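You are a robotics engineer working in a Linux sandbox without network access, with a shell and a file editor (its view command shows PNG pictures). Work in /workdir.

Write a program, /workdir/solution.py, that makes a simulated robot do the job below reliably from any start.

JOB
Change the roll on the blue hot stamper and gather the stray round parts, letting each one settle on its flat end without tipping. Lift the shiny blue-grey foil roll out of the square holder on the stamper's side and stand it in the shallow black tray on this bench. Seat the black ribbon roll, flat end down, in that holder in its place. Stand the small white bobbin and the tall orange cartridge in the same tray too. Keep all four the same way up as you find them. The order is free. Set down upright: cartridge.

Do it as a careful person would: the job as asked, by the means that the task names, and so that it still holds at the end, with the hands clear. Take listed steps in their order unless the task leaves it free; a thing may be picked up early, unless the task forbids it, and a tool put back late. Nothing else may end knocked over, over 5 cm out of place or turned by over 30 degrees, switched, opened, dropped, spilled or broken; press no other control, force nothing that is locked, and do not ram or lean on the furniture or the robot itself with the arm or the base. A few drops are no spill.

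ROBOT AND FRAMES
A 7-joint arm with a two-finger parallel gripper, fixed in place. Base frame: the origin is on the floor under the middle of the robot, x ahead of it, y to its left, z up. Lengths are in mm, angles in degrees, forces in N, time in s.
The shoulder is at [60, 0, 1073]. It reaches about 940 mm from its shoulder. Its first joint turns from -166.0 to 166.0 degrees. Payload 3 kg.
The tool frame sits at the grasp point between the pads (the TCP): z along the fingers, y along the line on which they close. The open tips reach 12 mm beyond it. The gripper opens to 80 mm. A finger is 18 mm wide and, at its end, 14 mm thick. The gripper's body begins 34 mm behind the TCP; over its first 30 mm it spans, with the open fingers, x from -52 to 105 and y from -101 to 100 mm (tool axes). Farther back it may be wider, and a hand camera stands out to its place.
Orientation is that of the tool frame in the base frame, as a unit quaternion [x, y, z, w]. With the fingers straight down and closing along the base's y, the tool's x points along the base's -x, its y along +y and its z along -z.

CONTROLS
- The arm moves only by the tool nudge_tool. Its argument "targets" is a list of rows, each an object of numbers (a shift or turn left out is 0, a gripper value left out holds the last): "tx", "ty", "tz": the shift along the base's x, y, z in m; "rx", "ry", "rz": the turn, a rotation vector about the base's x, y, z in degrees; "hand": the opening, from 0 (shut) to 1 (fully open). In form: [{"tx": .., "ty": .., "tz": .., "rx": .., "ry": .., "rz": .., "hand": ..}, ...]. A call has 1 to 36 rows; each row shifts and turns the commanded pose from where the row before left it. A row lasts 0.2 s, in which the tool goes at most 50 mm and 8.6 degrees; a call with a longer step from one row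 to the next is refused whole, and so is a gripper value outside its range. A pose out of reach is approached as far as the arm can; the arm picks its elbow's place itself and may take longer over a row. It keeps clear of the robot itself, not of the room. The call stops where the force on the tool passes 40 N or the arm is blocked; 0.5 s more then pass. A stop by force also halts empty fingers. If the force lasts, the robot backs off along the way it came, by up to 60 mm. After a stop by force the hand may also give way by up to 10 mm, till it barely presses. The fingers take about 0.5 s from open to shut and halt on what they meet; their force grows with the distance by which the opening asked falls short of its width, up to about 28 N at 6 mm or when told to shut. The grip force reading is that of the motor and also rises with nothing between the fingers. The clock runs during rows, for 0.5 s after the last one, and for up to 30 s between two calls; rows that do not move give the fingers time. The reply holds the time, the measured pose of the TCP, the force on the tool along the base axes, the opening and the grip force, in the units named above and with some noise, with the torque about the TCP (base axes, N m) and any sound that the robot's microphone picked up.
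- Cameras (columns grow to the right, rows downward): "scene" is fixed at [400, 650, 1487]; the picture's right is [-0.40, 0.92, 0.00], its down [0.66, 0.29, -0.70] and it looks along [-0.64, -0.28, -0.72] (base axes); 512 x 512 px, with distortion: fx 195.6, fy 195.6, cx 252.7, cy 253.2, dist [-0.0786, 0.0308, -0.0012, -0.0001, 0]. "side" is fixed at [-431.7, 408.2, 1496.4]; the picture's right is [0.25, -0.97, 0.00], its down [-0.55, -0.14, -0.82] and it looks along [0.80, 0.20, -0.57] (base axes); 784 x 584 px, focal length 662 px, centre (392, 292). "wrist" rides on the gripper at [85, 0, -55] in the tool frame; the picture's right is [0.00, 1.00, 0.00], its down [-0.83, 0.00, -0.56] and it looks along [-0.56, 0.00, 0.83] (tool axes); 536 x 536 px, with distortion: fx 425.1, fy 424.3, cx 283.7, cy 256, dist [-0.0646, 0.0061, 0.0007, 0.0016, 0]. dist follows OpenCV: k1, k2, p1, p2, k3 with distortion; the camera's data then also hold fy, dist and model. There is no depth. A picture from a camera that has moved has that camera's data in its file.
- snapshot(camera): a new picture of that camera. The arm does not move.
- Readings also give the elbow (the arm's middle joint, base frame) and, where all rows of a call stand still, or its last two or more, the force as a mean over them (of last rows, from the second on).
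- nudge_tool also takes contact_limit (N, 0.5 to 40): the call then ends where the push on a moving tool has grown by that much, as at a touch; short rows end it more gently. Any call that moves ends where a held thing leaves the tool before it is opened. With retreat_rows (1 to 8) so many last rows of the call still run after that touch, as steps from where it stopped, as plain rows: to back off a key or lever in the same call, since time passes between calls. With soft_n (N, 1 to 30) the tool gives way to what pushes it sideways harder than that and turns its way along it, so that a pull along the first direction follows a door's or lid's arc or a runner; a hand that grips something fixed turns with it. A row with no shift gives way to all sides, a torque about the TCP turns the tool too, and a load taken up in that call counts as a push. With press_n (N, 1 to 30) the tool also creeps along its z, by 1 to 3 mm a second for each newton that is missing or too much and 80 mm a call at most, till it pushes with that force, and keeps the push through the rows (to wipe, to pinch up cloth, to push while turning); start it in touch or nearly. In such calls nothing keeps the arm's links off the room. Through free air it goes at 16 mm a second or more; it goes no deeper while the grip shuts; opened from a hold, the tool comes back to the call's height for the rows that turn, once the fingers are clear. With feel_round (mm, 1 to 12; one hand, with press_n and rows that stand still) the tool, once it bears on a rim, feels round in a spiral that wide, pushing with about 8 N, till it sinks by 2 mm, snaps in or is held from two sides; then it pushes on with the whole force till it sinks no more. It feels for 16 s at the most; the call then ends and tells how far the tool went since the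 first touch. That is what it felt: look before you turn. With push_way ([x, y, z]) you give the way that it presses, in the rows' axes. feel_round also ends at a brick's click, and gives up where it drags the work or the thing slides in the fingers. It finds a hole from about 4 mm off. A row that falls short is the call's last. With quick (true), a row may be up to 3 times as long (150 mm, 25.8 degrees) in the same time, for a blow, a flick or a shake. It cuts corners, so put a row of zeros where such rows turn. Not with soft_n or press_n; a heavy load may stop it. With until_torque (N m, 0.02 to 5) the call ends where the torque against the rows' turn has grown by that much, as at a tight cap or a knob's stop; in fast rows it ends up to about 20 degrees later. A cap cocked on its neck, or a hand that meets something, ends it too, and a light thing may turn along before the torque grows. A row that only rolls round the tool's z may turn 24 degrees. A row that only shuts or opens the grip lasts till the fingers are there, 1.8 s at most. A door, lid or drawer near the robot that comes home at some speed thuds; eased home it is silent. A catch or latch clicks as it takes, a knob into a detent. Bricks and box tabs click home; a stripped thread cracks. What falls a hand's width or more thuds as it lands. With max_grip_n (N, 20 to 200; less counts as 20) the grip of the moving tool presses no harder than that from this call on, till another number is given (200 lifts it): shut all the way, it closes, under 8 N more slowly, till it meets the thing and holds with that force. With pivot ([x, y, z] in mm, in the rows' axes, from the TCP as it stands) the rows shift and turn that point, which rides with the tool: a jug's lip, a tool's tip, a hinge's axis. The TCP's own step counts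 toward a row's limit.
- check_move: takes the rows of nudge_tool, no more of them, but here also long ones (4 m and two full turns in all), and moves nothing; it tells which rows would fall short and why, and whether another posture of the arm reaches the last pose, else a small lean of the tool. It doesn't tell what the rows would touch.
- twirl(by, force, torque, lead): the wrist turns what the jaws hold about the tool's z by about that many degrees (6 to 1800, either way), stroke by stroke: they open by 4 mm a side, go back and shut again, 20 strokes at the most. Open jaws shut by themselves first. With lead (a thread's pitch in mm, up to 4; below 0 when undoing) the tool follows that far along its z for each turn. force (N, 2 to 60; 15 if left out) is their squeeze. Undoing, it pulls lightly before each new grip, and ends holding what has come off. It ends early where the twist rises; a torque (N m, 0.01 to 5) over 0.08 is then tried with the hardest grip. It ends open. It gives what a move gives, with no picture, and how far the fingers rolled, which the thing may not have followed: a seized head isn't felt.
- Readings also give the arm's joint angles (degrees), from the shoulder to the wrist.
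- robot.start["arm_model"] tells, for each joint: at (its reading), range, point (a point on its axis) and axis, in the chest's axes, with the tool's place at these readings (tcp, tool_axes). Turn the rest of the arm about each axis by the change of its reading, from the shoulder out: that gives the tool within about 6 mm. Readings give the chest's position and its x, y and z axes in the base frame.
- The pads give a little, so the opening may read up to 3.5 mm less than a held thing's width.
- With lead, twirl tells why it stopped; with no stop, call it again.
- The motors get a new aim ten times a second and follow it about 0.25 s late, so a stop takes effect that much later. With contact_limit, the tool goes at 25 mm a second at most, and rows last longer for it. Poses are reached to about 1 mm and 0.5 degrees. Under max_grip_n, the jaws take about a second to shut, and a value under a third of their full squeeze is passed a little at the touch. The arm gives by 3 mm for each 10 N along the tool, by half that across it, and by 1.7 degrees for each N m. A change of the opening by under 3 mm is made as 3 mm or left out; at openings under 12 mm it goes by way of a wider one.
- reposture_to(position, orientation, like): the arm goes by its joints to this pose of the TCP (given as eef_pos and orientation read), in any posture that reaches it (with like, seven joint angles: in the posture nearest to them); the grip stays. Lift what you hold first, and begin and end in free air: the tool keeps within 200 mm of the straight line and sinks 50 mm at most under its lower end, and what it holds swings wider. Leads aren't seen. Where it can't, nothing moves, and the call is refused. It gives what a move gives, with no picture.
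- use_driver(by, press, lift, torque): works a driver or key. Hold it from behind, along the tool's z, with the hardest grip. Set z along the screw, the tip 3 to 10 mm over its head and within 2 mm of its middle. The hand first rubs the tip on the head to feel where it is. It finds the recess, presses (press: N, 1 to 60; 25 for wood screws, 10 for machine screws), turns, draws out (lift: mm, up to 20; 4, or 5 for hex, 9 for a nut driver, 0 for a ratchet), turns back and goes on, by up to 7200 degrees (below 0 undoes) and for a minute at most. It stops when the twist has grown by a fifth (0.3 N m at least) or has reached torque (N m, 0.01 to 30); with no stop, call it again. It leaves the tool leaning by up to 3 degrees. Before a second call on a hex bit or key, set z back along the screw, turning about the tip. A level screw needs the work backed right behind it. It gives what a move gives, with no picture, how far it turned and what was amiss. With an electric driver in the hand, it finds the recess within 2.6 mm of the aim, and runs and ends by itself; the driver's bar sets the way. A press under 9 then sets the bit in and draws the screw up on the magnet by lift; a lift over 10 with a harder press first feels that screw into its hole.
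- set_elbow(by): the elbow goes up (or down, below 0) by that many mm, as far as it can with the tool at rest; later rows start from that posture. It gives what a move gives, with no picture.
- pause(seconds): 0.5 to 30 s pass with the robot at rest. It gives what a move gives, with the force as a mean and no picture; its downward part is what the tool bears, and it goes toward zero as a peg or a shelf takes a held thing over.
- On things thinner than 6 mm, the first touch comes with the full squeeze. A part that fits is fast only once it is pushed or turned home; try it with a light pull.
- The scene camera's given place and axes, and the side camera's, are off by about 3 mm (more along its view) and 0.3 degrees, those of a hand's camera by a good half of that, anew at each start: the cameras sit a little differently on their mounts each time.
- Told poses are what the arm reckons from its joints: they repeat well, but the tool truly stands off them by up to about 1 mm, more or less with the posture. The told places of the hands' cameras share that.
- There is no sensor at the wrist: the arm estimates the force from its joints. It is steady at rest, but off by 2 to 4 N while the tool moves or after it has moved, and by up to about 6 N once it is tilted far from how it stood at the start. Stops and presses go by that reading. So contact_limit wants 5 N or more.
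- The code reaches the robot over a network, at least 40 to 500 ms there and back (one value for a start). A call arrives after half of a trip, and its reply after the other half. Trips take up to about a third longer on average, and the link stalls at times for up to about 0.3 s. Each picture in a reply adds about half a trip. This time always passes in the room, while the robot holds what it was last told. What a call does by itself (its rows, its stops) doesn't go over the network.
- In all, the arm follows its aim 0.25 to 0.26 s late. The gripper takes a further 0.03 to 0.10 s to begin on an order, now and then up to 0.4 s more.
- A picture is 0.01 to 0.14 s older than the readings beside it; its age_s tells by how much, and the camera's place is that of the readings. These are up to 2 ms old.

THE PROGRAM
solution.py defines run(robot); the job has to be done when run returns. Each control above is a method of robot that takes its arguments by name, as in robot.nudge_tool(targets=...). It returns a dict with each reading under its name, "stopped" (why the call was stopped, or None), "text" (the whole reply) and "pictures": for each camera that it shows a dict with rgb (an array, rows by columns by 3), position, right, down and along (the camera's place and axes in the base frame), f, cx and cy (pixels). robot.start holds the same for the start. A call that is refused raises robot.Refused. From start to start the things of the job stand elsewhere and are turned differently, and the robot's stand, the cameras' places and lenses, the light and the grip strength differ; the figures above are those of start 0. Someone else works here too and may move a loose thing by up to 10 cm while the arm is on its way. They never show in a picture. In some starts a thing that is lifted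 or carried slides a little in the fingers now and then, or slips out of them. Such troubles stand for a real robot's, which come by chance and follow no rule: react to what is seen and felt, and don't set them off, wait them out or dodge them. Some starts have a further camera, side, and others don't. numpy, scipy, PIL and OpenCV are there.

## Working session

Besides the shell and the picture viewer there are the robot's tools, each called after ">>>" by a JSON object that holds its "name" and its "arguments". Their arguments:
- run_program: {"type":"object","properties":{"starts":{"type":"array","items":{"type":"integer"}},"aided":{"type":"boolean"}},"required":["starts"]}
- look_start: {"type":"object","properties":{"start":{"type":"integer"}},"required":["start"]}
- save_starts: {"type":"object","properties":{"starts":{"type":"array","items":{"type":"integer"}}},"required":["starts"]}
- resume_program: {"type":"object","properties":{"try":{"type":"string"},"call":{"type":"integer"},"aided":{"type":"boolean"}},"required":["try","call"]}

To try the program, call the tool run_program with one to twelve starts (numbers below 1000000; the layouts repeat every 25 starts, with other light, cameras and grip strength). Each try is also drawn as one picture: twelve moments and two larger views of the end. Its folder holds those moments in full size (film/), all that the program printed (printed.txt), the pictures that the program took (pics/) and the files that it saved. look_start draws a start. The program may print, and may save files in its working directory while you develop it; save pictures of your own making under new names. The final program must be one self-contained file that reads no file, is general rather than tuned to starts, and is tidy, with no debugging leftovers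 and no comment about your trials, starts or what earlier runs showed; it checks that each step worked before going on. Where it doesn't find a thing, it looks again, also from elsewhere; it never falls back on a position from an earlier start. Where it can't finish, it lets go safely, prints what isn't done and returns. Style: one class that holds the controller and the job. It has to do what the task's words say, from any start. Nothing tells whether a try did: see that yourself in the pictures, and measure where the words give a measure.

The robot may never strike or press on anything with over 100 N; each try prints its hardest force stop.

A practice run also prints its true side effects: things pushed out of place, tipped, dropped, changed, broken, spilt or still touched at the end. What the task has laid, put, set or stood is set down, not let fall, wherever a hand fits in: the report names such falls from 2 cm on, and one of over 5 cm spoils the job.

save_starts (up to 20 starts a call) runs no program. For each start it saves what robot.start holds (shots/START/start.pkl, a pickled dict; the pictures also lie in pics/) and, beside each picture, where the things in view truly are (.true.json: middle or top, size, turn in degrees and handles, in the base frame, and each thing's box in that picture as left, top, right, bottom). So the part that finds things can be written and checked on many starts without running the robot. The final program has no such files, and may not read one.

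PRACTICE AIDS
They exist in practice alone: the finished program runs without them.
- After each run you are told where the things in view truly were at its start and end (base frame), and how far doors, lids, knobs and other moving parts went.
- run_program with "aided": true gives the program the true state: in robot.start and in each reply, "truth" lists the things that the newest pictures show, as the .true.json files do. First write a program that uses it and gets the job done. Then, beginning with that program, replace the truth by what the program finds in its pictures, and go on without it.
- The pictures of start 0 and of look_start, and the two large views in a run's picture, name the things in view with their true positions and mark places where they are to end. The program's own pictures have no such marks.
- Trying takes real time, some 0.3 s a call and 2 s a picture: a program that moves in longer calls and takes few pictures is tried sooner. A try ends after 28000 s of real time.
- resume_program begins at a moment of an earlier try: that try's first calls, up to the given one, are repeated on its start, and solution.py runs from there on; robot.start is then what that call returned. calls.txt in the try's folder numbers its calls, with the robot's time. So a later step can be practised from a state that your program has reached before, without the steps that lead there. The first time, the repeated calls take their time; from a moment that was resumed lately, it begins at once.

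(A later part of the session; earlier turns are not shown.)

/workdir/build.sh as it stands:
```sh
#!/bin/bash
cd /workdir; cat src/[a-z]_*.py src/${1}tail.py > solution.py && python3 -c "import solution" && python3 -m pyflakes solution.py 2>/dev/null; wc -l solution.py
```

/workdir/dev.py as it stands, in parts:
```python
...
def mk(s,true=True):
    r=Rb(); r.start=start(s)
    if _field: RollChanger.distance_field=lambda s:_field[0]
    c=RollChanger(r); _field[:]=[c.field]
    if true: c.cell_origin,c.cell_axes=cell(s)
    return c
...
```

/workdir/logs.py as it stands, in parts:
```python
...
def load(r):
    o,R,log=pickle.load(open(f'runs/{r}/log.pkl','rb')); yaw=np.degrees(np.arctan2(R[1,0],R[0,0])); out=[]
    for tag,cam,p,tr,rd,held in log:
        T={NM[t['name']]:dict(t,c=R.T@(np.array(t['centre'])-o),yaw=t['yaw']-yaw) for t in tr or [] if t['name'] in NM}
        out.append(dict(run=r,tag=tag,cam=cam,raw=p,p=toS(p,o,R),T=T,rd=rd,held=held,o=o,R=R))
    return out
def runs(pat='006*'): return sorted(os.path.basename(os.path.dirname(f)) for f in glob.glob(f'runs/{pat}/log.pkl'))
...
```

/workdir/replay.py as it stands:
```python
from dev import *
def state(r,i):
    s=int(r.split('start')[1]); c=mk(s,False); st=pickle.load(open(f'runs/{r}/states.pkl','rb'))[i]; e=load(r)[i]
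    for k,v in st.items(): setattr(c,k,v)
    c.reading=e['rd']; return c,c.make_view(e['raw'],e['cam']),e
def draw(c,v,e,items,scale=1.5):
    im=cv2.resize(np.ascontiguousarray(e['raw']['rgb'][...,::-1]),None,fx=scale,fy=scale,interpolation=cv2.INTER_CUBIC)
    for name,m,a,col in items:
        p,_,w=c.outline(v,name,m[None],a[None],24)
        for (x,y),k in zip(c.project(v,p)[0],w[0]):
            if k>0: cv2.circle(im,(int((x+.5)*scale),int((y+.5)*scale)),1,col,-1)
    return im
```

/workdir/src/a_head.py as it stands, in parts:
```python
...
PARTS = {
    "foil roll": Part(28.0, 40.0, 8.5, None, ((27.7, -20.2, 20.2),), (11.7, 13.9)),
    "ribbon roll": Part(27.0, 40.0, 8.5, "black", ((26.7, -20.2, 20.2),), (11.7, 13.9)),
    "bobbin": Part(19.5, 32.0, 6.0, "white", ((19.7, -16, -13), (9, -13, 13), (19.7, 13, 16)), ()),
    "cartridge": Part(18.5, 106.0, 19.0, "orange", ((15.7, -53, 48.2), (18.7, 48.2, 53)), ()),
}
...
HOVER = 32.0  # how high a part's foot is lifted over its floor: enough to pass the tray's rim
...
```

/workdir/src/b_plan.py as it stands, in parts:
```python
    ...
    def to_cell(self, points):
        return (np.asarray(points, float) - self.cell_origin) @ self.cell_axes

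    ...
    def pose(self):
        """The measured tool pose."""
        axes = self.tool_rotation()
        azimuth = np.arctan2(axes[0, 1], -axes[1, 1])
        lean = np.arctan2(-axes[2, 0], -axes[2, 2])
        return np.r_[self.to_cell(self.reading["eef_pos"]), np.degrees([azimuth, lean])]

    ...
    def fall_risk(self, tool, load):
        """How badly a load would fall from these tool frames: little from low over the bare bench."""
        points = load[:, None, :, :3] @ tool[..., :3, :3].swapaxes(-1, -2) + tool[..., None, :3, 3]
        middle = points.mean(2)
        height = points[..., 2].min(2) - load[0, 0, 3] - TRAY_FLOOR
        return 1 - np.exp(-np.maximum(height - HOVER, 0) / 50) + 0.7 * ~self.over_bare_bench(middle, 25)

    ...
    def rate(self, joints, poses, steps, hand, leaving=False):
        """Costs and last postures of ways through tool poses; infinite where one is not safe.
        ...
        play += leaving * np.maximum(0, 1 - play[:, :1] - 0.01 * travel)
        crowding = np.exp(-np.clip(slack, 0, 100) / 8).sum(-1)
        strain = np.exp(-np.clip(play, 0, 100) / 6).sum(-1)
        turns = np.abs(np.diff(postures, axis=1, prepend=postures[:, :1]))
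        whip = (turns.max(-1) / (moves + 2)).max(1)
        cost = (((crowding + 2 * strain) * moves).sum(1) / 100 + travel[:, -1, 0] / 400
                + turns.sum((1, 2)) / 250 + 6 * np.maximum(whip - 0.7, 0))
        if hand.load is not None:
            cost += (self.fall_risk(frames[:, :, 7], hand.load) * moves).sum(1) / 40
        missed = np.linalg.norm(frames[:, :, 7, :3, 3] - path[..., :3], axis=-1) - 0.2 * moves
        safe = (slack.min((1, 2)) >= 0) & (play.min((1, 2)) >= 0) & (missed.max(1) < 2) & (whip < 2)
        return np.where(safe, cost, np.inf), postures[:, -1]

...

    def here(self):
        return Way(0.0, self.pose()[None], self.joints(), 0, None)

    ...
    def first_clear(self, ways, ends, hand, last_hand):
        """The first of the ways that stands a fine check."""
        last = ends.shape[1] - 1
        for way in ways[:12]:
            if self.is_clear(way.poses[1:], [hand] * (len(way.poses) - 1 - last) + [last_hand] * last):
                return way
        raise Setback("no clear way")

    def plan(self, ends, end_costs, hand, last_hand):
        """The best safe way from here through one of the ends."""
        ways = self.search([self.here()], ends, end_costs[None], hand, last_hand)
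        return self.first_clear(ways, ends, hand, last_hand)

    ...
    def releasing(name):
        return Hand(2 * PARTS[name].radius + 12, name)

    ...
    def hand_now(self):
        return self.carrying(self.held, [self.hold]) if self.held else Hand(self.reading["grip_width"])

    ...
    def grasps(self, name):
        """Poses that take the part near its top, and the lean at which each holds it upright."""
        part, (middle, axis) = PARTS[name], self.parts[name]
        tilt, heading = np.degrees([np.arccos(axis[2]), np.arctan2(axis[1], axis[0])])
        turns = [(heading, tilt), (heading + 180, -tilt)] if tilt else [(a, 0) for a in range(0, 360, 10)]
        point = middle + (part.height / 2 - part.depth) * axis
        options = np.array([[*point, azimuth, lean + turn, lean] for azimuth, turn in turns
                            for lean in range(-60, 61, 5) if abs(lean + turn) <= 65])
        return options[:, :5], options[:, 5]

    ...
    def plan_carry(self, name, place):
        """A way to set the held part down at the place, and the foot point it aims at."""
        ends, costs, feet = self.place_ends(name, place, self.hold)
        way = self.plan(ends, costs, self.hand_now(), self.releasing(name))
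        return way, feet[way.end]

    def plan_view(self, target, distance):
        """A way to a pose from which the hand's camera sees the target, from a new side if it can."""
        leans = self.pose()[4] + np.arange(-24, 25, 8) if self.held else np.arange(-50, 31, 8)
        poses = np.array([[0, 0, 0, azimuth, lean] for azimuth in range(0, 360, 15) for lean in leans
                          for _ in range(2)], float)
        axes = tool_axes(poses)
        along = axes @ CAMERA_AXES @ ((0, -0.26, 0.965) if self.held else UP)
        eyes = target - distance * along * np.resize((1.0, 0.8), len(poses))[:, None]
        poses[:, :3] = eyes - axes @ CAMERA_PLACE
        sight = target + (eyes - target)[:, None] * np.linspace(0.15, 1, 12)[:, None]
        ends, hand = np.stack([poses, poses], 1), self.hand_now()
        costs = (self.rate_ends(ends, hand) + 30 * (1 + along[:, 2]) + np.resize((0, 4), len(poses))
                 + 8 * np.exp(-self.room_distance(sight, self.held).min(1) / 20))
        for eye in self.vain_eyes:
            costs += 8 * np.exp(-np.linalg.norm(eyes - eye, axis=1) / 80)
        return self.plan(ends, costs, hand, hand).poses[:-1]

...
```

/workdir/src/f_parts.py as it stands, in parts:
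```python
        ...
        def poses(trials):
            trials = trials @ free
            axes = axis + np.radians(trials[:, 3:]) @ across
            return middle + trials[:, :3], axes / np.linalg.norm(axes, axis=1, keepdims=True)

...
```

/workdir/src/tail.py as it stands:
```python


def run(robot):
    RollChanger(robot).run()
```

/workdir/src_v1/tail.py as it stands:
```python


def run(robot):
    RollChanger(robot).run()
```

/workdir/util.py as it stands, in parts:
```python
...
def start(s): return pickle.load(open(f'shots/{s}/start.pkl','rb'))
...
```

```bash
cd /workdir; cat > ed.py <<'E'
def sub(f,a,b,n=1):
    s=open(f).read(); assert s.count(a)>=1,(f,a); open(f,'w').write(s.replace(a,b) if n==0 else s.replace(a,b,n))
def between(f,a,b,new):
    s=open(f).read(); i=s.index(a); j=s.index(b,i) if b else len(s); open(f,'w').write(s[:i]+new+s[j:])
H,P,M,S,C,F,G,J=['src/'+x for x in('a_head.py','b_plan.py','c_move.py','d_see.py','e_cell.py','f_parts.py','g_look.py','h_job.py')]
E
python3 - <<'E'
from ed import *
sub(P,'''        point = middle + (part.height / 2 - part.depth) * axis
''','''        point = middle + (part.height / 2 - part.depth + 10 * (1 - self.caution)) * axis
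''')
sub(P,'''    def here(self):''','''    def polish(self, way, hand, last_hand, count=60):
        """The way to set a load down, made cheaper by moving its free poses about."""
        free, end = way.poses[:-2], way.poses[-3:]
        while len(free) < 4:
            i = np.linalg.norm(np.diff(free[:, :3], axis=0), axis=1).argmax()
            free = np.insert(free, i + 1, (free[i] + free[i + 1]) / 2, 0)
        for size in np.geomspace(1, 0.15, 12):
            trials = np.repeat(free[None], count, 0)
            shape = trials[1:, 1:-1].shape
            trials[1:, 1:-1] += (size * self.random.normal(0, (45, 45, 35, 12, 2), shape)
                                 * (self.random.random(shape) < 0.4))
            costs, joints = self.rate(np.tile(self.joints(), (count, 1)), trials, 14, hand, True)
            costs += self.rate(joints, np.repeat(end[None], count, 0), 3, last_hand)[0]
            free = trials[costs.argmin()]
        return way._replace(poses=np.vstack([free, end[1:]]))

    def here(self):''')
between(P,'        way = self.plan(ends, costs, self.hand_now(), self.releasing(name))','\n    def plan_view','''        hand, last_hand = self.hand_now(), self.releasing(name)
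        way = self.plan(ends, costs, hand, last_hand)
        way = self.first_clear([self.polish(way, hand, last_hand), way], ends, hand, last_hand)
        return way, feet[way.end]
''')
E
export OMP_NUM_THREADS=1; python3 plantest.py 'range(0,25,2)' > /tmp/a.txt 2>&1 & python3 plantest.py 'range(1,25,2)' > /tmp/b.txt 2>&1; wait; sort -n /tmp/a.txt /tmp/b.txt; python3 -c "
from util import *; print(start(0)['arm_model']['range'])"
```

```text
0: foi>t l35 L342 h266,222| rib>h l25 L661 h75,270| bob>t l-15 L294 h41,54| car>t l30 L315 h40,56|  15s
1: foi>t l-50 L346 h269,243| rib>h l-50 L536 h132,266| bob>t l-20 L106 h57,53| car>t l0 L171 h42,54|  15s
2: foi>t l35 L362 h271,156| rib>h l30 L388 h53,261| bob>t l5 L235 h49,56| car>t l-20 L252 h40,58|  14s
3: foi>t l35 L362 h270,125| rib>h l40 L595 h41,270| bob>t l-15 L187 h59,39| car>t l50 L305 h39,51|  16s
4: foi>t l40 L329 h268,147| rib>h l-50 L570 h61,176,199,249| bob>t l-25 L466 h40,50| car>t l20 L157 h42,56|  16s
5: foi>t l-50 L358 h265,69| rib>h l-50 L484 h43,261| bob>t l0 L214 h40,52| car>t l-10 L377 h39,50|  15s
6: foi>t l-50 L443 h264,40| rib>h l45 L533 h61,268| bob>t l0 L259 h38,55| car>t l25 L382 h39,49|  18s
7: foi>t l40 L473 h269,75| rib>h l45 L637 h50,259| bob>t l10 L335 h41,68| car>t l0 L159 h43,54|  15s
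8: foi>t l35 L447 h273,76| rib>h l45 L549 h108,268| bob>t l0 L310 h42,61| car>t l0 L129 h42,52|  13s
9: foi>t l-50 L376 h269,136| rib>h l-50 L345 h119,265| bob>t l0 L336 h41,52| car>t l0 L119 h49,51|  16s
10: foi>t l30 L375 h271,125| rib>h l30 L540 h72,267| bob>t l-30 L290 h42,55| car>t l-10 L287 h41,52|  15s
11: foi>t l35 L353 h266,68| rib>h l-50 L446 h72,264| bob>t l-10 L182 h40,55| car>t l-5 L230 h39,51|  15s
12: foi>t l35 L450 h270,39| rib>h l-50 L654 h38,257| bob>t l-20 L257 h43,59| car>t l40 L159 h58,42|  15s
13: foi>t l40 L371 h266,46| rib>h l50 L555 h61,268| bob>t l15 L244 h42,59| car>t l-15 L166 h38,57|  15s
14: foi>t l40 L388 h270,75| rib>h l-50 L581 h40,268| bob>t l-20 L273 h35,54| car>t l-10 L231 h39,57|  14s
15: foi>t l35 L382 h266,75| rib>h l30 L459 h123,266| bob>t l5 L421 h41,83| car>t l40 L297 h35,49|  15s
16: foi>t l-50 L306 h262,204| rib>h l-55 L715 h42,272| bob>t l15 L234 h45,60| car>t l0 L258 h42,56|  14s
17: foi>t l30 L382 h266,140| rib>h l40 L665 h41,270| bob>t l-15 L269 h55,43| car>t l-25 L266 h43,53|  15s
18: foi>t l25 L374 h264,86| rib>h l-50 L613 h41,61,272| bob>t l-25 L307 h37,61| car>t l35 L346 h40,51|  15s
19: foi>t l35 L311 h264,222| rib>h l-60 L679 h41,266| bob>t l-5 L193 h45,56| car>t l-30 L402 h40,56|  15s
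20: foi>t l-50 L330 h265,90| rib>h l-55 L685 h75,265| bob>t C0.3,1.0 l-40 L179 h61,45| car>t l-30 L205 h36,52|  14s
21: foi>t l40 L359 h268,77| rib>h l-50 L430 h74,273| bob>t l-20 L285 h40,55| car>t l-5 L171 h41,54|  15s
22: foi>t l35 L367 h266,74| rib>h l-50 L507 h58,264| bob>t l0 L333 h42,57| car>t l25 L261 h41,54|  15s
23: foi>t l25 L473 h271,52| rib>h C0.6,1.0 l30 L660 h43,268| bob>t l-15 L188 h58,44| car>t l-5 L229 h37,50|  15s
24: foi>t l35 L445 h268,46| rib>h C0.3,1.0 l35 L695 h98,223| bob>t l5 L191 h51,54| car>t l5 L300 h40,54|  17s
[[-164.0, 164.0], [-99.0, 99.0], [-164.0, 164.0], [6.0, 174.0], [-164.0, 164.0], [-33.0, 179.0], [-209.0, 119.0]]
```

```bash
cd /workdir; python3 - <<'E'
from ed import *
sub(P,'np.maximum(height - HOVER, 0) / 50) + 0.7 *','np.maximum(height - HOVER, 0) / 35) + 0.5 *')
sub(P,'hand.load) * moves).sum(1) / 40','hand.load) * moves).sum(1) / 30')
E
./build.sh dev; cat > chk.sh <<'E'
#!/bin/bash
cd /workdir; for d in runs/$1*; do echo "== $d $(grep -E '^[0-9.]+ ' $d/dbg.txt | tail -1 | cut -d' ' -f1)s $(grep -c ' pic' $d/dbg.txt)pics"; grep -nE "Setback|plan.* 0\.[0-9]|'bench'|MOVED|HOLD|Stopped|Not |Trace|rror" $d/dbg.txt | sed 's/foi=.*HOLD/HOLD/' | cut -c1-150 | head -${2:-12}; done
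E
chmod +x chk.sh
```

```text
1585 solution.py
```

>>> {"name": "run_program", "arguments": {"starts": [9,10,11,12,13,14,15,20], "aided": true}}

```text
start 9: the program ran to its end; ended at 436 s after 193 calls; force stops 0; side effects: none; picture: runs/008_start9/film.png
truly, at the start (base frame, mm): foil roll middle [740.0, 280.0, 983.0], turned -90.0 degrees; tray middle [479.0, 121.0, 754.0], turned 4.0 degrees; ribbon roll middle [675.0, 72.0, 763.0], turned -95.0 degrees; hot stamper foil holder top [740.0, 280.0, 963.0], turned -90.0 degrees; bobbin middle [771.0, 62.0, 759.0], turned 138.0 degrees; glue cartridge middle [507.0, 253.0, 796.0], turned -176.0 degrees; hot stamper heat dial middle [577.0, 369.0, 1183.0], turned to 0.0 degrees (shut 0.0, open 240.0); hot stamper power switch middle [578.0, 445.0, 1183.0], turned to 0.0 degrees (shut 0.0, open 90.0)
truly, at the end (base frame, mm): foil roll middle [506.0, 168.0, 767.0], turned -111.0 degrees; tray middle [480.0, 120.0, 754.0], turned 4.0 degrees; ribbon roll middle [741.0, 278.0, 983.0], turned -32.0 degrees; hot stamper foil holder top [740.0, 280.0, 963.0], turned -90.0 degrees; bobbin middle [441.0, 98.0, 763.0], turned 77.0 degrees; glue cartridge middle [522.0, 78.0, 800.0], turned -149.0 degrees; hot stamper heat dial middle [577.0, 369.0, 1183.0], turned to 0.0 degrees (shut 0.0, open 240.0); hot stamper hot head middle [689.0, 404.0, 1032.0], slid to -0.0 (shut 0.0, open 76.0); hot stamper power switch middle [578.0, 445.0, 1183.0], turned to 0.0 degrees (shut 0.0, open 90.0); set up instruction sleeve middle [1016.0, 245.0, 1327.0], turned to 0.0 degrees (shut -20.0, open 50.0); hot staker power switch middle [648.0, -165.0, 1183.0], turned to 0.0 degrees (shut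 0.0, open 90.0); hot stamping instruction sleeve middle [690.0, 565.0, 1438.0], turned to 0.0 degrees (shut -12.0, open 50.0); hot stamper right start button middle [495.0, 310.0, 813.0], slid to -0.0 (shut 0.0, open 5.0)
truly, parts that move: hot stamper heat dial turns from 0 (shut) to 240 (open) degrees: 0 at the start, 0 to 0 on the way, 0 at the end; hot stamper power switch turns from 0 (shut) to 90 (open) degrees: 0 at the start, 0 to 0 on the way, 0 at the end; hot stamper hot head slides from 0 (shut) to 76 (open) mm: -0 at the start, -0 to -0 on the way, -0 at the end; hot stamper right start button slides from 0 (shut) to 5 (open) mm: -0 at the start, -0 to -0 on the way, -0 at the end; hot staker power switch turns from 0 (shut) to 90 (open) degrees: 0 at the start, 0 to 0 on the way, 0 at the end; hot staker heat dial turns from 0 (shut) to 240 (open) degrees: -0 at the start, -0 to -0 on the way, -0 at the end; hot staker hot head slides from 0 (shut) to 74 (open) mm: -0 at the start, -0 to -0 on the way, -0 at the end; hot staker left start button slides from 0 (shut) to 5 (open) mm: -0 at the start, -0 to -0 on the way, -0 at the end

start 10: the program ran to its end; ended at 328 s after 137 calls; force stops 0; side effects: none; picture: runs/008_start10/film.png
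truly, at the start (base frame, mm): foil roll middle [148.0, 827.0, 983.0], turned -45.0 degrees; tray middle [86.0, 536.0, 754.0], turned 52.0 degrees; ribbon roll middle [197.0, 365.0, 763.0], turned 63.0 degrees; hot stamper foil holder top [148.0, 827.0, 963.0], turned -45.0 degrees; bobbin middle [332.0, 615.0, 759.0], turned -58.0 degrees; glue cartridge middle [381.0, 694.0, 796.0], turned 31.0 degrees
truly, at the end (base frame, mm): foil roll middle [98.0, 486.0, 767.0], turned -65.0 degrees; tray middle [86.0, 536.0, 754.0], turned 52.0 degrees; ribbon roll middle [149.0, 827.0, 983.0], turned 67.0 degrees; hot stamper foil holder top [148.0, 827.0, 963.0], turned -45.0 degrees; bobbin middle [94.0, 579.0, 763.0], turned 1.0 degrees; glue cartridge middle [151.0, 536.0, 800.0], turned 32.0 degrees; hot stamper hot head middle [25.0, 879.0, 1032.0], slid to -0.0 (shut 0.0, open 76.0); hot staker hot head middle [506.0, 497.0, 1034.0], slid to -0.0 (shut 0.0, open 74.0); hot staker left start button middle [301.0, 428.0, 813.0], slid to -0.0 (shut 0.0, open 5.0); hot stamper right start button middle [-46.0, 675.0, 813.0], slid to -0.0 (shut 0.0, open 5.0)
truly, parts that move: hot staker left start button slides from 0 (shut) to 5 (open) mm: -0 at the start, -0 to -0 on the way, -0 at the end; hot stamper right start button slides from 0 (shut) to 5 (open) mm: -0 at the start, -0 to -0 on the way, -0 at the end; hot stamper hot head slides from 0 (shut) to 76 (open) mm: -0 at the start, -0 to -0 on the way, -0 at the end; hot staker hot head slides from 0 (shut) to 74 (open) mm: -0 at the start, -0 to -0 on the way, -0 at the end; hot stamping instruction sleeve turns from -12 (shut) to 50 (open) degrees: 0 at the start, 0 to 0 on the way, 0 at the end; hot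 stamper left start button slides from 0 (shut) to 5 (open) mm: -0 at the start, -0 to -0 on the way, -0 at the end; hot staker right start button slides from 0 (shut) to 5 (open) mm: -0 at the start, -0 to -0 on the way, -0 at the end

start 11: the program ran to its end; ended at 475 s after 204 calls; force stops 0; side effects: spare cartridge tipped; picture: runs/008_start11/film.png
truly, at the start (base frame, mm): foil roll middle [330.0, -690.0, 983.0], turned 180.0 degrees; tray middle [217.0, -469.0, 754.0], turned 70.0 degrees; ribbon roll middle [50.0, -486.0, 763.0], turned 39.0 degrees; hot stamper foil holder top [330.0, -690.0, 963.0], turned 180.0 degrees; bobbin middle [38.0, -405.0, 759.0], turned 38.0 degrees; glue cartridge middle [105.0, -707.0, 796.0], turned -121.0 degrees; hot staker power switch middle [-115.0, -598.0, 1183.0], turned to 0.0 degrees (shut 0.0, open 90.0); hot staker heat dial middle [-191.0, -597.0, 1183.0], turned to -0.0 degrees (shut 0.0, open 240.0); hot stamper heat dial middle [419.0, -527.0, 1183.0], turned to 0.0 degrees (shut 0.0, open 240.0); hot staker left start button middle [-60.0, -515.0, 813.0], slid to -0.0 (shut 0.0, open 5.0); hot staker hot head middle [-157.0, -709.0, 1034.0], slid to -0.0 (shut 0.0, open 74.0)
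truly, at the end (base frame, mm): foil roll middle [280.0, -402.0, 767.0], turned 161.0 degrees; tray middle [233.0, -424.0, 754.0], turned 79.0 degrees; ribbon roll middle [331.0, -693.0, 989.0], turned 166.0 degrees; hot stamper foil holder top [330.0, -690.0, 963.0], turned 180.0 degrees; bobbin middle [204.0, -459.0, 763.0], turned 39.0 degrees; glue cartridge middle [151.0, -625.0, 762.0], turned 52.0 degrees; hot staker power switch middle [-115.0, -598.0, 1183.0], turned to 0.0 degrees (shut 0.0, open 90.0); hot staker heat dial middle [-191.0, -597.0, 1183.0], turned to -0.0 degrees (shut 0.0, open 240.0); hot stamper heat dial middle [419.0, -527.0, 1183.0], turned to 0.0 degrees (shut 0.0, open 240.0); hot staker hot head middle [-157.0, -709.0, 1034.0], slid to -0.0 (shut 0.0, open 74.0); hot stamper hot head middle [454.0, -639.0, 1032.0], slid to -0.0 (shut 0.0, open 76.0); hot staker left start button middle [-60.0, -515.0, 813.0], slid to -0.0 (shut 0.0, open 5.0); set up instruction sleeve middle [295.0, -967.0, 1327.0], turned to 0.0 degrees (shut -20.0, open 50.0)
truly, parts that move: hot staker power switch turns from 0 (shut) to 90 (open) degrees: 0 at the start, 0 to 0 on the way, 0 at the end; hot staker heat dial turns from 0 (shut) to 240 (open) degrees: -0 at the start, -0 to -0 on the way, -0 at the end; hot stamper heat dial turns from 0 (shut) to 240 (open) degrees: 0 at the start, 0 to 0 on the way, 0 at the end; hot staker left start button slides from 0 (shut) to 5 (open) mm: -0 at the start, -0 to -0 on the way, -0 at the end; hot staker hot head slides from 0 (shut) to 74 (open) mm: -0 at the start, -0 to -0 on the way, -0 at the end; hot stamper hot head slides from 0 (shut) to 76 (open) mm: -0 at the start, -0 to -0 on the way, -0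 at the end; hot stamper right start button slides from 0 (shut) to 5 (open) mm: -0 at the start, -0 to -0 on the way, -0 at the end; set up instruction sleeve turns from -20 (shut) to 50 (open) degrees: 0 at the start, 0 to 0 on the way, 0 at the end

start 12: the program ran to its end; ended at 275 s after 122 calls; force stops 0; side effects: stamper foil was dropped, not set down; picture: runs/008_start12/film.png
truly, at the start (base frame, mm): foil roll middle [78.0, 827.0, 983.0], turned -45.0 degrees; tray middle [27.0, 523.0, 754.0], turned -61.0 degrees; ribbon roll middle [236.0, 305.0, 763.0], turned -36.0 degrees; hot stamper foil holder top [78.0, 827.0, 963.0], turned -45.0 degrees; bobbin middle [224.0, 571.0, 759.0], turned 177.0 degrees; glue cartridge middle [0.0, 718.0, 796.0], turned 118.0 degrees; hot staker power switch middle [328.0, 448.0, 1183.0], turned to 0.0 degrees (shut 0.0, open 90.0); hot staker heat dial middle [381.0, 393.0, 1183.0], turned to -0.0 degrees (shut 0.0, open 240.0); hot staker hot head middle [436.0, 497.0, 1034.0], slid to -0.0 (shut 0.0, open 74.0); hot stamper heat dial middle [-100.0, 775.0, 1183.0], turned to 0.0 degrees (shut 0.0, open 240.0); hot staker left start button middle [230.0, 428.0, 813.0], slid to -0.0 (shut 0.0, open 5.0); hot stamper power switch middle [-153.0, 830.0, 1183.0], turned to 0.0 degrees (shut 0.0, open 90.0); hot stamper hot head middle [-46.0, 879.0, 1032.0], slid to -0.0 (shut 0.0, open 76.0)
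truly, at the end (base frame, mm): foil roll middle [70.0, 753.0, 763.0], turned -76.0 degrees; tray middle [27.0, 523.0, 754.0], turned -61.0 degrees; ribbon roll middle [78.0, 827.0, 983.0], turned 48.0 degrees; hot stamper foil holder top [78.0, 827.0, 963.0], turned -45.0 degrees; bobbin middle [63.0, 498.0, 763.0], turned 146.0 degrees; glue cartridge middle [51.0, 583.0, 800.0], turned 118.0 degrees; hot stamper heat dial middle [-100.0, 775.0, 1183.0], turned to 0.0 degrees (shut 0.0, open 240.0); hot stamper hot head middle [-46.0, 879.0, 1032.0], slid to -0.0 (shut 0.0, open 76.0); hot stamper power switch middle [-153.0, 830.0, 1183.0], turned to 0.0 degrees (shut 0.0, open 90.0); set up instruction sleeve middle [298.0, 998.0, 1327.0], turned to 0.0 degrees (shut -20.0, open 50.0); hot staker power switch middle [328.0, 448.0, 1183.0], turned to 0.0 degrees (shut 0.0, open 90.0); hot stamper right start button middle [-117.0, 675.0, 813.0], slid to -0.0 (shut 0.0, open 5.0); hot stamping instruction sleeve middle [-159.0, 993.0, 1438.0], turned to 0.0 degrees (shut -12.0, open 50.0)
truly, parts that move: hot staker power switch turns from 0 (shut) to 90 (open) degrees: 0 at the start, 0 to 0 on the way, 0 at the end; hot staker heat dial turns from 0 (shut) to 240 (open) degrees: -0 at the start, -0 to -0 on the way, -0 at the end; hot staker hot head slides from 0 (shut) to 74 (open) mm: -0 at the start, -0 to -0 on the way, -0 at the end; hot stamper heat dial turns from 0 (shut) to 240 (open) degrees: 0 at the start, 0 to 0 on the way, 0 at the end; hot staker left start button slides from 0 (shut) to 5 (open) mm: -0 at the start, -0 to -0 on the way, -0 at the end; hot stamper power switch turns from 0 (shut) to 90 (open) degrees: 0 at the start, 0 to 0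 on the way, 0 at the end; hot stamper hot head slides from 0 (shut) to 76 (open) mm: -0 at the start, -0 to -0 on the way, -0 at the end; set up instruction sleeve turns from -20 (shut) to 50 (open) degrees: 0 at the start, 0 to 0 on the way, 0 at the end

start 13: the program ran to its end; ended at 214 s after 110 calls; force stops 0; side effects: none; picture: runs/008_start13/film.png
truly, at the start (base frame, mm): foil roll middle [651.0, -325.0, 983.0], turned -135.0 degrees; tray middle [397.0, -279.0, 754.0], turned -116.0 degrees; ribbon roll middle [211.0, -383.0, 763.0], turned -71.0 degrees; hot stamper foil holder top [651.0, -325.0, 963.0], turned -135.0 degrees; bobbin middle [544.0, -457.0, 759.0], turned 2.0 degrees; glue cartridge middle [284.0, -407.0, 796.0], turned 45.0 degrees; hot stamper heat dial middle [598.0, -147.0, 1183.0], turned to 0.0 degrees (shut 0.0, open 240.0); hot stamper power switch middle [653.0, -94.0, 1183.0], turned to 0.0 degrees (shut 0.0, open 90.0); hot stamper hot head middle [702.0, -202.0, 1032.0], slid to -0.0 (shut 0.0, open 76.0); hot stamper right start button middle [499.0, -131.0, 813.0], slid to -0.0 (shut 0.0, open 5.0); hot stamping instruction sleeve middle [817.0, -88.0, 1438.0], turned to 0.0 degrees (shut -12.0, open 50.0); hot staker power switch middle [271.0, -575.0, 1183.0], turned to 0.0 degrees (shut 0.0, open 90.0)
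truly, at the end (base frame, mm): foil roll middle [451.0, -268.0, 767.0], turned -122.0 degrees; tray middle [398.0, -279.0, 754.0], turned -116.0 degrees; ribbon roll middle [650.0, -325.0, 983.0], turned -66.0 degrees; hot stamper foil holder top [651.0, -325.0, 963.0], turned -135.0 degrees; bobbin middle [365.0, -306.0, 763.0], turned 11.0 degrees; glue cartridge middle [427.0, -339.0, 800.0], turned 55.0 degrees; hot stamper heat dial middle [598.0, -147.0, 1183.0], turned to 0.0 degrees (shut 0.0, open 240.0); hot stamper hot head middle [702.0, -202.0, 1032.0], slid to -0.0 (shut 0.0, open 76.0); hot stamper power switch middle [653.0, -94.0, 1183.0], turned to 0.0 degrees (shut 0.0, open 90.0); set up instruction sleeve middle [821.0, -546.0, 1327.0], turned to 0.0 degrees (shut -20.0, open 50.0); hot staker power switch middle [271.0, -575.0, 1183.0], turned to 0.0 degrees (shut 0.0, open 90.0); hot stamping instruction sleeve middle [817.0, -88.0, 1438.0], turned to 0.0 degrees (shut -12.0, open 50.0); hot stamper right start button middle [499.0, -131.0, 813.0], slid to -0.0 (shut 0.0, open 5.0)
truly, parts that move: hot stamper heat dial turns from 0 (shut) to 240 (open) degrees: 0 at the start, 0 to 0 on the way, 0 at the end; hot stamper power switch turns from 0 (shut) to 90 (open) degrees: 0 at the start, 0 to 0 on the way, 0 at the end; hot stamper hot head slides from 0 (shut) to 76 (open) mm: -0 at the start, -0 to -0 on the way, -0 at the end; hot stamper right start button slides from 0 (shut) to 5 (open) mm: -0 at the start, -0 to -0 on the way, -0 at the end; hot stamping instruction sleeve turns from -12 (shut) to 50 (open) degrees: 0 at the start, 0 to 0 on the way, 0 at the end; hot staker power switch turns from 0 (shut) to 90 (open) degrees: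 0 at the start, 0 to 0 on the way, 0 at the end; hot staker heat dial turns from 0 (shut) to 240 (open) degrees: -0 at the start, -0 to -0 on the way, -0 at the end; hot staker hot head slides from 0 (shut) to 74 (open) mm: -0 at the start, -0 to -0 on the way, -0 at the end

start 14: the program ran to its end; ended at 268 s after 129 calls; force stops 0; side effects: none; picture: runs/008_start14/film.png
truly, at the start (base frame, mm): foil roll middle [78.0, 898.0, 983.0], turned -45.0 degrees; tray middle [17.0, 601.0, 754.0], turned 60.0 degrees; ribbon roll middle [154.0, 402.0, 763.0], turned -48.0 degrees; hot stamper foil holder top [78.0, 898.0, 963.0], turned -45.0 degrees; bobbin middle [228.0, 427.0, 759.0], turned -47.0 degrees; glue cartridge middle [255.0, 747.0, 796.0], turned -121.0 degrees; hot staker power switch middle [328.0, 519.0, 1183.0], turned to 0.0 degrees (shut 0.0, open 90.0)
truly, at the end (base frame, mm): foil roll middle [70.0, 608.0, 767.0], turned 42.0 degrees; tray middle [17.0, 601.0, 754.0], turned 60.0 degrees; ribbon roll middle [79.0, 899.0, 983.0], turned 27.0 degrees; hot stamper foil holder top [78.0, 898.0, 963.0], turned -45.0 degrees; bobbin middle [14.0, 557.0, 763.0], turned -47.0 degrees; glue cartridge middle [-8.0, 661.0, 800.0], turned -111.0 degrees; hot stamper heat dial middle [-100.0, 846.0, 1183.0], turned to 0.0 degrees (shut 0.0, open 240.0); hot stamper hot head middle [-46.0, 949.0, 1032.0], slid to -0.0 (shut 0.0, open 76.0); hot stamper power switch middle [-153.0, 900.0, 1183.0], turned to 0.0 degrees (shut 0.0, open 90.0); set up instruction sleeve middle [298.0, 1069.0, 1327.0], turned to 0.0 degrees (shut -20.0, open 50.0); hot stamping instruction sleeve middle [-159.0, 1064.0, 1438.0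], turned to 0.0 degrees (shut -12.0, open 50.0); hot staker power switch middle [328.0, 519.0, 1183.0], turned to 0.0 degrees (shut 0.0, open 90.0); hot stamper right start button middle [-117.0, 746.0, 813.0], slid to -0.0 (shut 0.0, open 5.0)
truly, parts that move: hot staker power switch turns from 0 (shut) to 90 (open) degrees: 0 at the start, 0 to 0 on the way, 0 at the end; hot staker heat dial turns from 0 (shut) to 240 (open) degrees: -0 at the start, -0 to -0 on the way, -0 at the end; hot stamper heat dial turns from 0 (shut) to 240 (open) degrees: 0 at the start, 0 to 0 on the way, 0 at the end; hot staker left start button slides from 0 (shut) to 5 (open) mm: -0 at the start, -0 to -0 on the way, -0 at the end; hot stamper power switch turns from 0 (shut) to 90 (open) degrees: 0 at the start, 0 to 0 on the way, 0 at the end; hot staker hot head slides from 0 (shut) to 74 (open) mm: -0 at the start, -0 to -0 on the way, -0 at the end; hot stamper hot head slides from 0 (shut) to 76 (open) mm: -0 at the start, -0 to -0 on the way, -0 at the end; set up instruction sleeve turns from -20 (shut) to 50 (open) degrees: 0 at the start, 0 to 0 on the way, 0 at the end

start 15: the program ran to its end; ended at 250 s after 111 calls; force stops 0; side effects: none; picture: runs/008_start15/film.png
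truly, at the start (base frame, mm): foil roll middle [640.0, 430.0, 983.0], turned -90.0 degrees; tray middle [410.0, 303.0, 754.0], turned -166.0 degrees; ribbon roll middle [399.0, 145.0, 763.0], turned -174.0 degrees; hot stamper foil holder top [640.0, 430.0, 963.0], turned -90.0 degrees; bobbin middle [738.0, 211.0, 759.0], turned -3.0 degrees; glue cartridge middle [691.0, 387.0, 796.0], turned -114.0 degrees; hot stamper heat dial middle [477.0, 519.0, 1183.0], turned to 0.0 degrees (shut 0.0, open 240.0); hot stamper power switch middle [478.0, 595.0, 1183.0], turned to 0.0 degrees (shut 0.0, open 90.0); hot stamper hot head middle [589.0, 554.0, 1032.0], slid to -0.0 (shut 0.0, open 76.0); hot staker power switch middle [548.0, -15.0, 1183.0], turned to 0.0 degrees (shut 0.0, open 90.0); hot stamping instruction sleeve middle [590.0, 715.0, 1438.0], turned to 0.0 degrees (shut -12.0, open 50.0)
truly, at the end (base frame, mm): foil roll middle [451.0, 273.0, 767.0], turned 1.0 degrees; tray middle [410.0, 303.0, 754.0], turned -166.0 degrees; ribbon roll middle [641.0, 430.0, 983.0], turned 156.0 degrees; hot stamper foil holder top [640.0, 430.0, 963.0], turned -90.0 degrees; bobbin middle [371.0, 312.0, 763.0], turned 6.0 degrees; glue cartridge middle [440.0, 363.0, 800.0], turned -115.0 degrees; hot stamper heat dial middle [477.0, 519.0, 1183.0], turned to 0.0 degrees (shut 0.0, open 240.0); hot stamper hot head middle [589.0, 554.0, 1032.0], slid to -0.0 (shut 0.0, open 76.0); hot stamper power switch middle [478.0, 595.0, 1183.0], turned to 0.0 degrees (shut 0.0, open 90.0); set up instruction sleeve middle [916.0, 395.0, 1327.0], turned to 0.0 degrees (shut -20.0, open 50.0); hot stamping instruction sleeve middle [590.0, 715.0, 1438.0], turned to 0.0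 degrees (shut -12.0, open 50.0); hot stamper right start button middle [395.0, 460.0, 813.0], slid to -0.0 (shut 0.0, open 5.0); hot staker power switch middle [548.0, -15.0, 1183.0], turned to 0.0 degrees (shut 0.0, open 90.0)
truly, parts that move: hot stamper heat dial turns from 0 (shut) to 240 (open) degrees: 0 at the start, 0 to 0 on the way, 0 at the end; hot stamper power switch turns from 0 (shut) to 90 (open) degrees: 0 at the start, 0 to 0 on the way, 0 at the end; hot stamper hot head slides from 0 (shut) to 76 (open) mm: -0 at the start, -0 to -0 on the way, -0 at the end; hot staker power switch turns from 0 (shut) to 90 (open) degrees: 0 at the start, 0 to 0 on the way, 0 at the end; hot stamping instruction sleeve turns from -12 (shut) to 50 (open) degrees: 0 at the start, 0 to 0 on the way, 0 at the end; hot stamper right start button slides from 0 (shut) to 5 (open) mm: -0 at the start, -0 to -0 on the way, -0 at the end; hot staker heat dial turns from 0 (shut) to 240 (open) degrees: -0 at the start, -0 to -0 on the way, -0 at the end; hot staker hot head slides from 0 (shut) to 74 (open) mm: -0 at the start, -0 to -0 on the way, -0 at the end

start 20: the program ran to its end; ended at 301 s after 118 calls; force stops 0; side effects: none; picture: runs/008_start20/film.png
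truly, at the start (base frame, mm): foil roll middle [790.0, 280.0, 983.0], turned -90.0 degrees; tray middle [683.0, 84.0, 754.0], turned -89.0 degrees; ribbon roll middle [533.0, -235.0, 763.0], turned 149.0 degrees; hot stamper foil holder top [790.0, 280.0, 963.0], turned -90.0 degrees; bobbin middle [727.0, -59.0, 759.0], turned 62.0 degrees; glue cartridge middle [931.0, 73.0, 796.0], turned -83.0 degrees; hot stamper heat dial middle [627.0, 369.0, 1183.0], turned to 0.0 degrees (shut 0.0, open 240.0); hot stamper power switch middle [628.0, 445.0, 1183.0], turned to 0.0 degrees (shut 0.0, open 90.0); hot stamper hot head middle [739.0, 404.0, 1032.0], slid to -0.0 (shut 0.0, open 76.0); hot stamper right start button middle [545.0, 310.0, 813.0], slid to -0.0 (shut 0.0, open 5.0); hot stamper left start button middle [545.0, 500.0, 813.0], slid to -0.0 (shut 0.0, open 5.0)
truly, at the end (base frame, mm): foil roll middle [725.0, 117.0, 767.0], turned -99.0 degrees; tray middle [684.0, 84.0, 754.0], turned -89.0 degrees; ribbon roll middle [790.0, 279.0, 983.0], turned 174.0 degrees; hot stamper foil holder top [790.0, 280.0, 963.0], turned -90.0 degrees; bobbin middle [634.0, 85.0, 763.0], turned 122.0 degrees; glue cartridge middle [737.0, 45.0, 800.0], turned -82.0 degrees; hot stamper heat dial middle [627.0, 369.0, 1183.0], turned to 0.0 degrees (shut 0.0, open 240.0); hot stamper hot head middle [739.0, 404.0, 1032.0], slid to -0.0 (shut 0.0, open 76.0); hot stamper power switch middle [628.0, 445.0, 1183.0], turned to 0.0 degrees (shut 0.0, open 90.0); set up instruction sleeve middle [1066.0, 245.0, 1327.0], turned to 0.0 degrees (shut -20.0, open 50.0); hot staker power switch middle [698.0, -165.0, 1183.0], turned to 0.0 degrees (shut 0.0, open 90.0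); hot stamping instruction sleeve middle [740.0, 565.0, 1438.0], turned to 0.0 degrees (shut -12.0, open 50.0); hot stamper right start button middle [545.0, 310.0, 813.0], slid to -0.0 (shut 0.0, open 5.0)
truly, parts that move: hot stamper heat dial turns from 0 (shut) to 240 (open) degrees: 0 at the start, 0 to 0 on the way, 0 at the end; hot stamper power switch turns from 0 (shut) to 90 (open) degrees: 0 at the start, 0 to 0 on the way, 0 at the end; hot stamper hot head slides from 0 (shut) to 76 (open) mm: -0 at the start, -0 to -0 on the way, -0 at the end; hot stamper right start button slides from 0 (shut) to 5 (open) mm: -0 at the start, -0 to -0 on the way, -0 at the end; hot stamper left start button slides from 0 (shut) to 5 (open) mm: -0 at the start, -0 to -0 on the way, -0 at the end; hot staker power switch turns from 0 (shut) to 90 (open) degrees: 0 at the start, 0 to 0 on the way, 0 at the end; hot staker heat dial turns from 0 (shut) to 240 (open) degrees: -0 at the start, -0 to -0 on the way, -0 at the end; hot staker hot head slides from 0 (shut) to 74 (open) mm: -0 at the start, -0 to -0 on the way, -0 at the end
```

```bash
cd /workdir; ./chk.sh 008 22
```

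```text
== runs/008_start10 327.6s 48pics
21:    False unsure []  HOLD CHANGED [-0.3  0.  -8.7] -6.0
22:Setback: the way down for the foil roll is too tight.
25:    False unsure []  HOLD CHANGED [-1.  0. -3.] 0.0
27:    False unsure []  HOLD CHANGED [ 1.6 -0.  10.7] 4.2
88:Setback: the cartridge slipped out of the fingers.
== runs/008_start11 474.1s 72pics
16:Setback: the foil roll slipped out of the fingers.
31:    False unsure []  HOLD CHANGED [-11.2   0.    8.7] 0.0
44:   TRUTH MOVED ribbon roll [ 280. -206.  763.] [ 286. -125.  763.] 0
46:Setback: the ribbon roll has moved.
49:plan plan_fetch ('ribbon roll', 'bench') 1.0
59:    False unsure []  HOLD CHANGED [ 5.   0.  11.2] 18.4
64:    False unsure []  HOLD CHANGED [ 2.2 -0.   6.9] -17.8
81:    False unsure []  HOLD CHANGED [-0.6  0.  13.4] 0.0
83:Setback: the bobbin slipped out of the fingers.
122:   TRUTH MOVED foil roll [  63. -235.  767.] [  50. -288.  767.] 0
123:   TRUTH MOVED tray [ 113. -222.  754.] [  97. -267.  754.] 0
124:   TRUTH MOVED bobbin [ 147. -192.  763.] [ 126. -232.  763.] 0
125:    False unsure ['tra!']  HOLD CHANGED [ 4.1 -0.  11.8] -8.4
126:Setback: the place for the cartridge has changed.
147:Setback: the cartridge slipped out of the fingers.
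152:Setback: no way to the cartridge.
155:Setback: no way to the ribbon roll.
158:Setback: no way to the ribbon roll.
161:Setback: no way to the ribbon roll.
164:Setback: no way to the cartridge.
167:Setback: no way to the ribbon roll.
170:Setback: no way to the ribbon roll.
== runs/008_start12 274.4s 44pics
19:Setback: the foil roll slipped out of the fingers.
24:Setback: no way to the foil roll.
90:Setback: no way to the foil roll.
93:Setback: no way to the foil roll.
96:Setback: no way to the foil roll.
99:Setback: no way to the foil roll.
102:Setback: no way to the foil roll.
109:Not done: the foil roll does not stand in the tray.
== runs/008_start13 214.1s 40pics
== runs/008_start14 267.7s 45pics
21:    False unsure []  HOLD CHANGED [-4.5 -0.  -6.4] -13.0
22:Setback: the way down for the foil roll is too tight.
23:plan plan_carry ('foil roll', 'bench') 1.0
25:    False unsure []  HOLD CHANGED [4.1 0.  6.8] 12.9
26:Setback: the way down for the foil roll is too tight.
31:    False unsure []  HOLD CHANGED [-3.5  0.  -6.8] -12.7
32:Setback: the way down for the foil roll is too tight.
35:    False unsure []  HOLD CHANGED [3.5 0.  0.8] 0.0
== runs/008_start15 249.7s 40pics
== runs/008_start20 300.3s 42pics
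52:plan plan_fetch ('bobbin', 'tray') 0.6
== runs/008_start9 435.8s 68pics
40:Setback: the ribbon roll slipped out of the fingers.
53:    False unsure []  HOLD CHANGED [-3.  -0.  -4.9] -10.2
54:plan plan_carry ('ribbon roll', 'bench') 1.0
56:    False unsure []  HOLD CHANGED [3.2 0.  5.4] 10.5
98:Setback: the cartridge slipped out of the fingers.
104:Setback: the cartridge has moved.
117:Setback: the ribbon roll slipped out of the fingers.
119:   TRUTH MOVED ribbon roll [150. -59. 763.] [157. -58. 763.] 0
152:    False unsure []  HOLD CHANGED [3.3 0.  7.5] 0.0
155:    False unsure []  HOLD CHANGED [ 3.9  0.  12.8] 0.0
157:    False unsure []  HOLD CHANGED [0.1 0.  0.1] 0.0
```

```bash
cd /workdir; cat > inhand.py <<'E'
from replay import *
for r in runs(sys.argv[1]):
    L=load(r); S=pickle.load(open(f'runs/{r}/states.pkl','rb')); c=mk(int(r.split('start')[1]),False); line=''; prev=None
    for i,(e,st) in enumerate(zip(L,S)):
        n=e['held']
        if n!=prev and line: print(r[4:],line); line=''
        prev=n
        if not n or n not in e['T']: continue
        c.cell_origin,c.cell_axes=st['cell_origin'],st['cell_axes']; c.reading=e['rd']; t=e['T'][n]; p=c.pose()
        d=c.to_cell(t['centre'])-p[:3]; a=np.radians(p[3])
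        if not line: line=f'{n[:3]} l{p[4]:.0f}:'
        line+=f" [{i} {e['tag'][:1]} x{d[0]*np.cos(a)+d[1]*np.sin(a):.0f} dep{d[2]+PARTS[n].height/2:.1f} t{t.get('tilt',0)} w{e['rd']['grip_width']} g{e['rd']['grasp_force']:.0f}]"
    if line: print(r[4:],line)
E
OMP_NUM_THREADS=1 python3 inhand.py '008_start[19]*' | grep -vE "start1[35]"; grep -B1 -h "slipped" runs/008*/dbg.txt | grep stop | cut -c1-110
```

```text
start10 foi l30: [6 f x-0 dep8.9 t0 w56.0 g40] [7 l x-1 dep9.4 t1 w55.9 g41] [8 l x-1 dep9.2 t0 w55.9 g41] [9 l x-0 dep9.1 t6 w55.9 g41] [10 l x0 dep8.8 t6 w55.9 g41]
start10 rib l40: [17 f x-0 dep8.4 t0 w53.9 g41] [18 l x-1 dep8.8 t0 w53.9 g42] [19 l x-0 dep8.8 t0 w53.9 g41]
start10 bob l-25: [26 f x-0 dep6.6 t0 w39.3 g41] [27 l x-0 dep6.3 t0 w39.2 g41] [28 l x-1 dep6.4 t0 w39.2 g41]
start10 car l-10: [35 f x-1 dep18.7 t0 w37.9 g42]
start10 car l-5: [42 f x1 dep19.1 t0 w37.7 g41] [43 l x0 dep19.9 t0 w37.7 g41] [44 l x0 dep19.9 t0 w37.7 g41]
start11 foi l-50: [12 f x-2 dep-5.8 t0 w54.8 g33] [13 l x1 dep-8.2 t1 w54.4 g31] [14 l x1 dep-8.6 t1 w54.4 g32]
start11 rib l15: [23 f x-0 dep-11.0 t0 w52.2 g33] [24 l x-10 dep-9.0 t19 w52.2 g32] [25 l x-9 dep-9.0 t19 w52.2 g33]
start11 bob l-10: [32 f x-3 dep-19.3 t0 w29.6 g0]
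start11 bob l-10: [39 f x0 dep5.7 t1 w38.8 g33] [40 l x0 dep5.8 t0 w38.8 g33] [41 l x-0 dep6.1 t0 w38.8 g33]
start11 car l-15: [48 f x-0 dep-10.3 t2 w35.8 g33] [49 l x0 dep-9.6 t2 w35.8 g32]
start11 car l-32: [57 f x34 dep52.3 t90 w37.4 g33]
start12 foi l35: [6 f x-1 dep7.5 t0 w55.4 g36]
start12 rib l-55: [14 f x1 dep8.6 t0 w53.7 g36] [15 l x1 dep8.4 t0 w53.7 g36] [16 l x0 dep7.0 t0 w53.7 g36]
start12 bob l-20: [23 f x0 dep6.4 t1 w38.9 g36] [24 l x0 dep6.2 t0 w38.9 g35] [25 l x1 dep7.1 t0 w38.9 g36]
start12 car l35: [32 f x1 dep19.1 t0 w38.1 g36] [33 l x0 dep19.7 t0 w38.1 g36] [34 l x1 dep19.5 t1 w38.1 g36]
start14 foi l35: [6 f x-1 dep9.5 t1 w55.4 g23] [7 l x-1 dep8.4 t0 w55.4 g23] [8 l x-1 dep8.9 t0 w55.4 g23] [9 l x2 dep9.0 t13 w55.4 g23] [10 l x-1 dep9.2 t0 w55.4 g23] [11 l x-1 dep9.3 t0 w55.4 g23] [12 l x2 dep8.5 t13 w55.4 g23] [13 l x1 dep9.9 t13 w55.4 g23]
start14 rib l-55: [20 f x-1 dep8.5 t0 w53.5 g23] [21 l x-1 dep8.8 t0 w53.5 g23] [22 l x-1 dep9.1 t0 w53.5 g23]
start14 bob l-30: [29 f x-1 dep5.6 t0 w39.3 g23] [30 l x-1 dep6.0 t0 w39.3 g24] [31 l x-1 dep5.8 t0 w39.3 g23]
start14 car l-15: [38 f x-0 dep19.7 t0 w37.4 g23] [39 l x-0 dep18.8 t0 w37.4 g23] [40 l x-1 dep18.6 t0 w37.4 g23]
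start9 foi l-55: [6 f x-1 dep7.9 t1 w55.7 g38] [7 l x-0 dep8.3 t0 w55.7 g37] [8 l x-0 dep8.3 t0 w55.7 g38]
start9 rib l35: [15 f x2 dep8.2 t0 w53.1 g38]
start9 rib l35: [21 f x1 dep8.6 t0 w53.6 g38] [22 l x3 dep9.5 t10 w53.6 g38] [23 l x1 dep8.6 t1 w53.6 g38]
start9 bob l-10: [30 f x-1 dep6.9 t0 w40.0 g38] [31 l x-1 dep7.0 t0 w40.0 g38] [32 l x-0 dep6.7 t0 w40.0 g38]
start9 car l20: [39 f x-0 dep18.8 t0 w38.0 g38]
start9 rib l35: [52 f x1 dep8.9 t0 w53.1 g38] [53 l x2 dep9.5 t0 w53.1 g38] [54 l x1 dep9.5 t0 w53.1 g38]
start9 car l20: [61 f x-2 dep-2.6 t1 w36.0 g37] [62 l x-2 dep-2.7 t1 w36.0 g38] [63 l x-2 dep-3.0 t1 w36.0 g38]
252.2 stop [227.1 -31.8 866.7  27.4 -10.2] F[-0.3, -0.2, 0.9] w0.0 stopped in row 7: the held thing left the t
45.5 stop [   1.6   -0.3 1027.   160.2  -50.2] F[-0.6, -3.2, -0.9] w0.0 stopped in row 9: the held thing left 
403.9 stop [161.1 -59.8 834.6 -30.9  -0.9] F[0.1, -0.1, 0.4] w0.0 stopped in row 9: the held thing left the to
48.3 stop [  64.2  -50.5 1054.3  -29.3   34.3] F[-0.6, 0.9, -1.9] w0.0 stopped in row 9: the held thing left t
107.2 stop [ 95.5 -21.9 974.1 -25.7  34.1] F[1.6, -0.2, 0.5] w0.0 stopped in row 15: the held thing left the t
251.2 stop [  66.  -186.8  876.7  -10.1   20.1] F[0.6, -0.6, 0.1] w0.0 stopped in row 6: the held thing left t
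298.7 stop [149.2 -59.4 806.3  -9.9  34.8] F[0.3, -0.7, -0.5] w0.0 stopped in row 8: the held thing left the t
```

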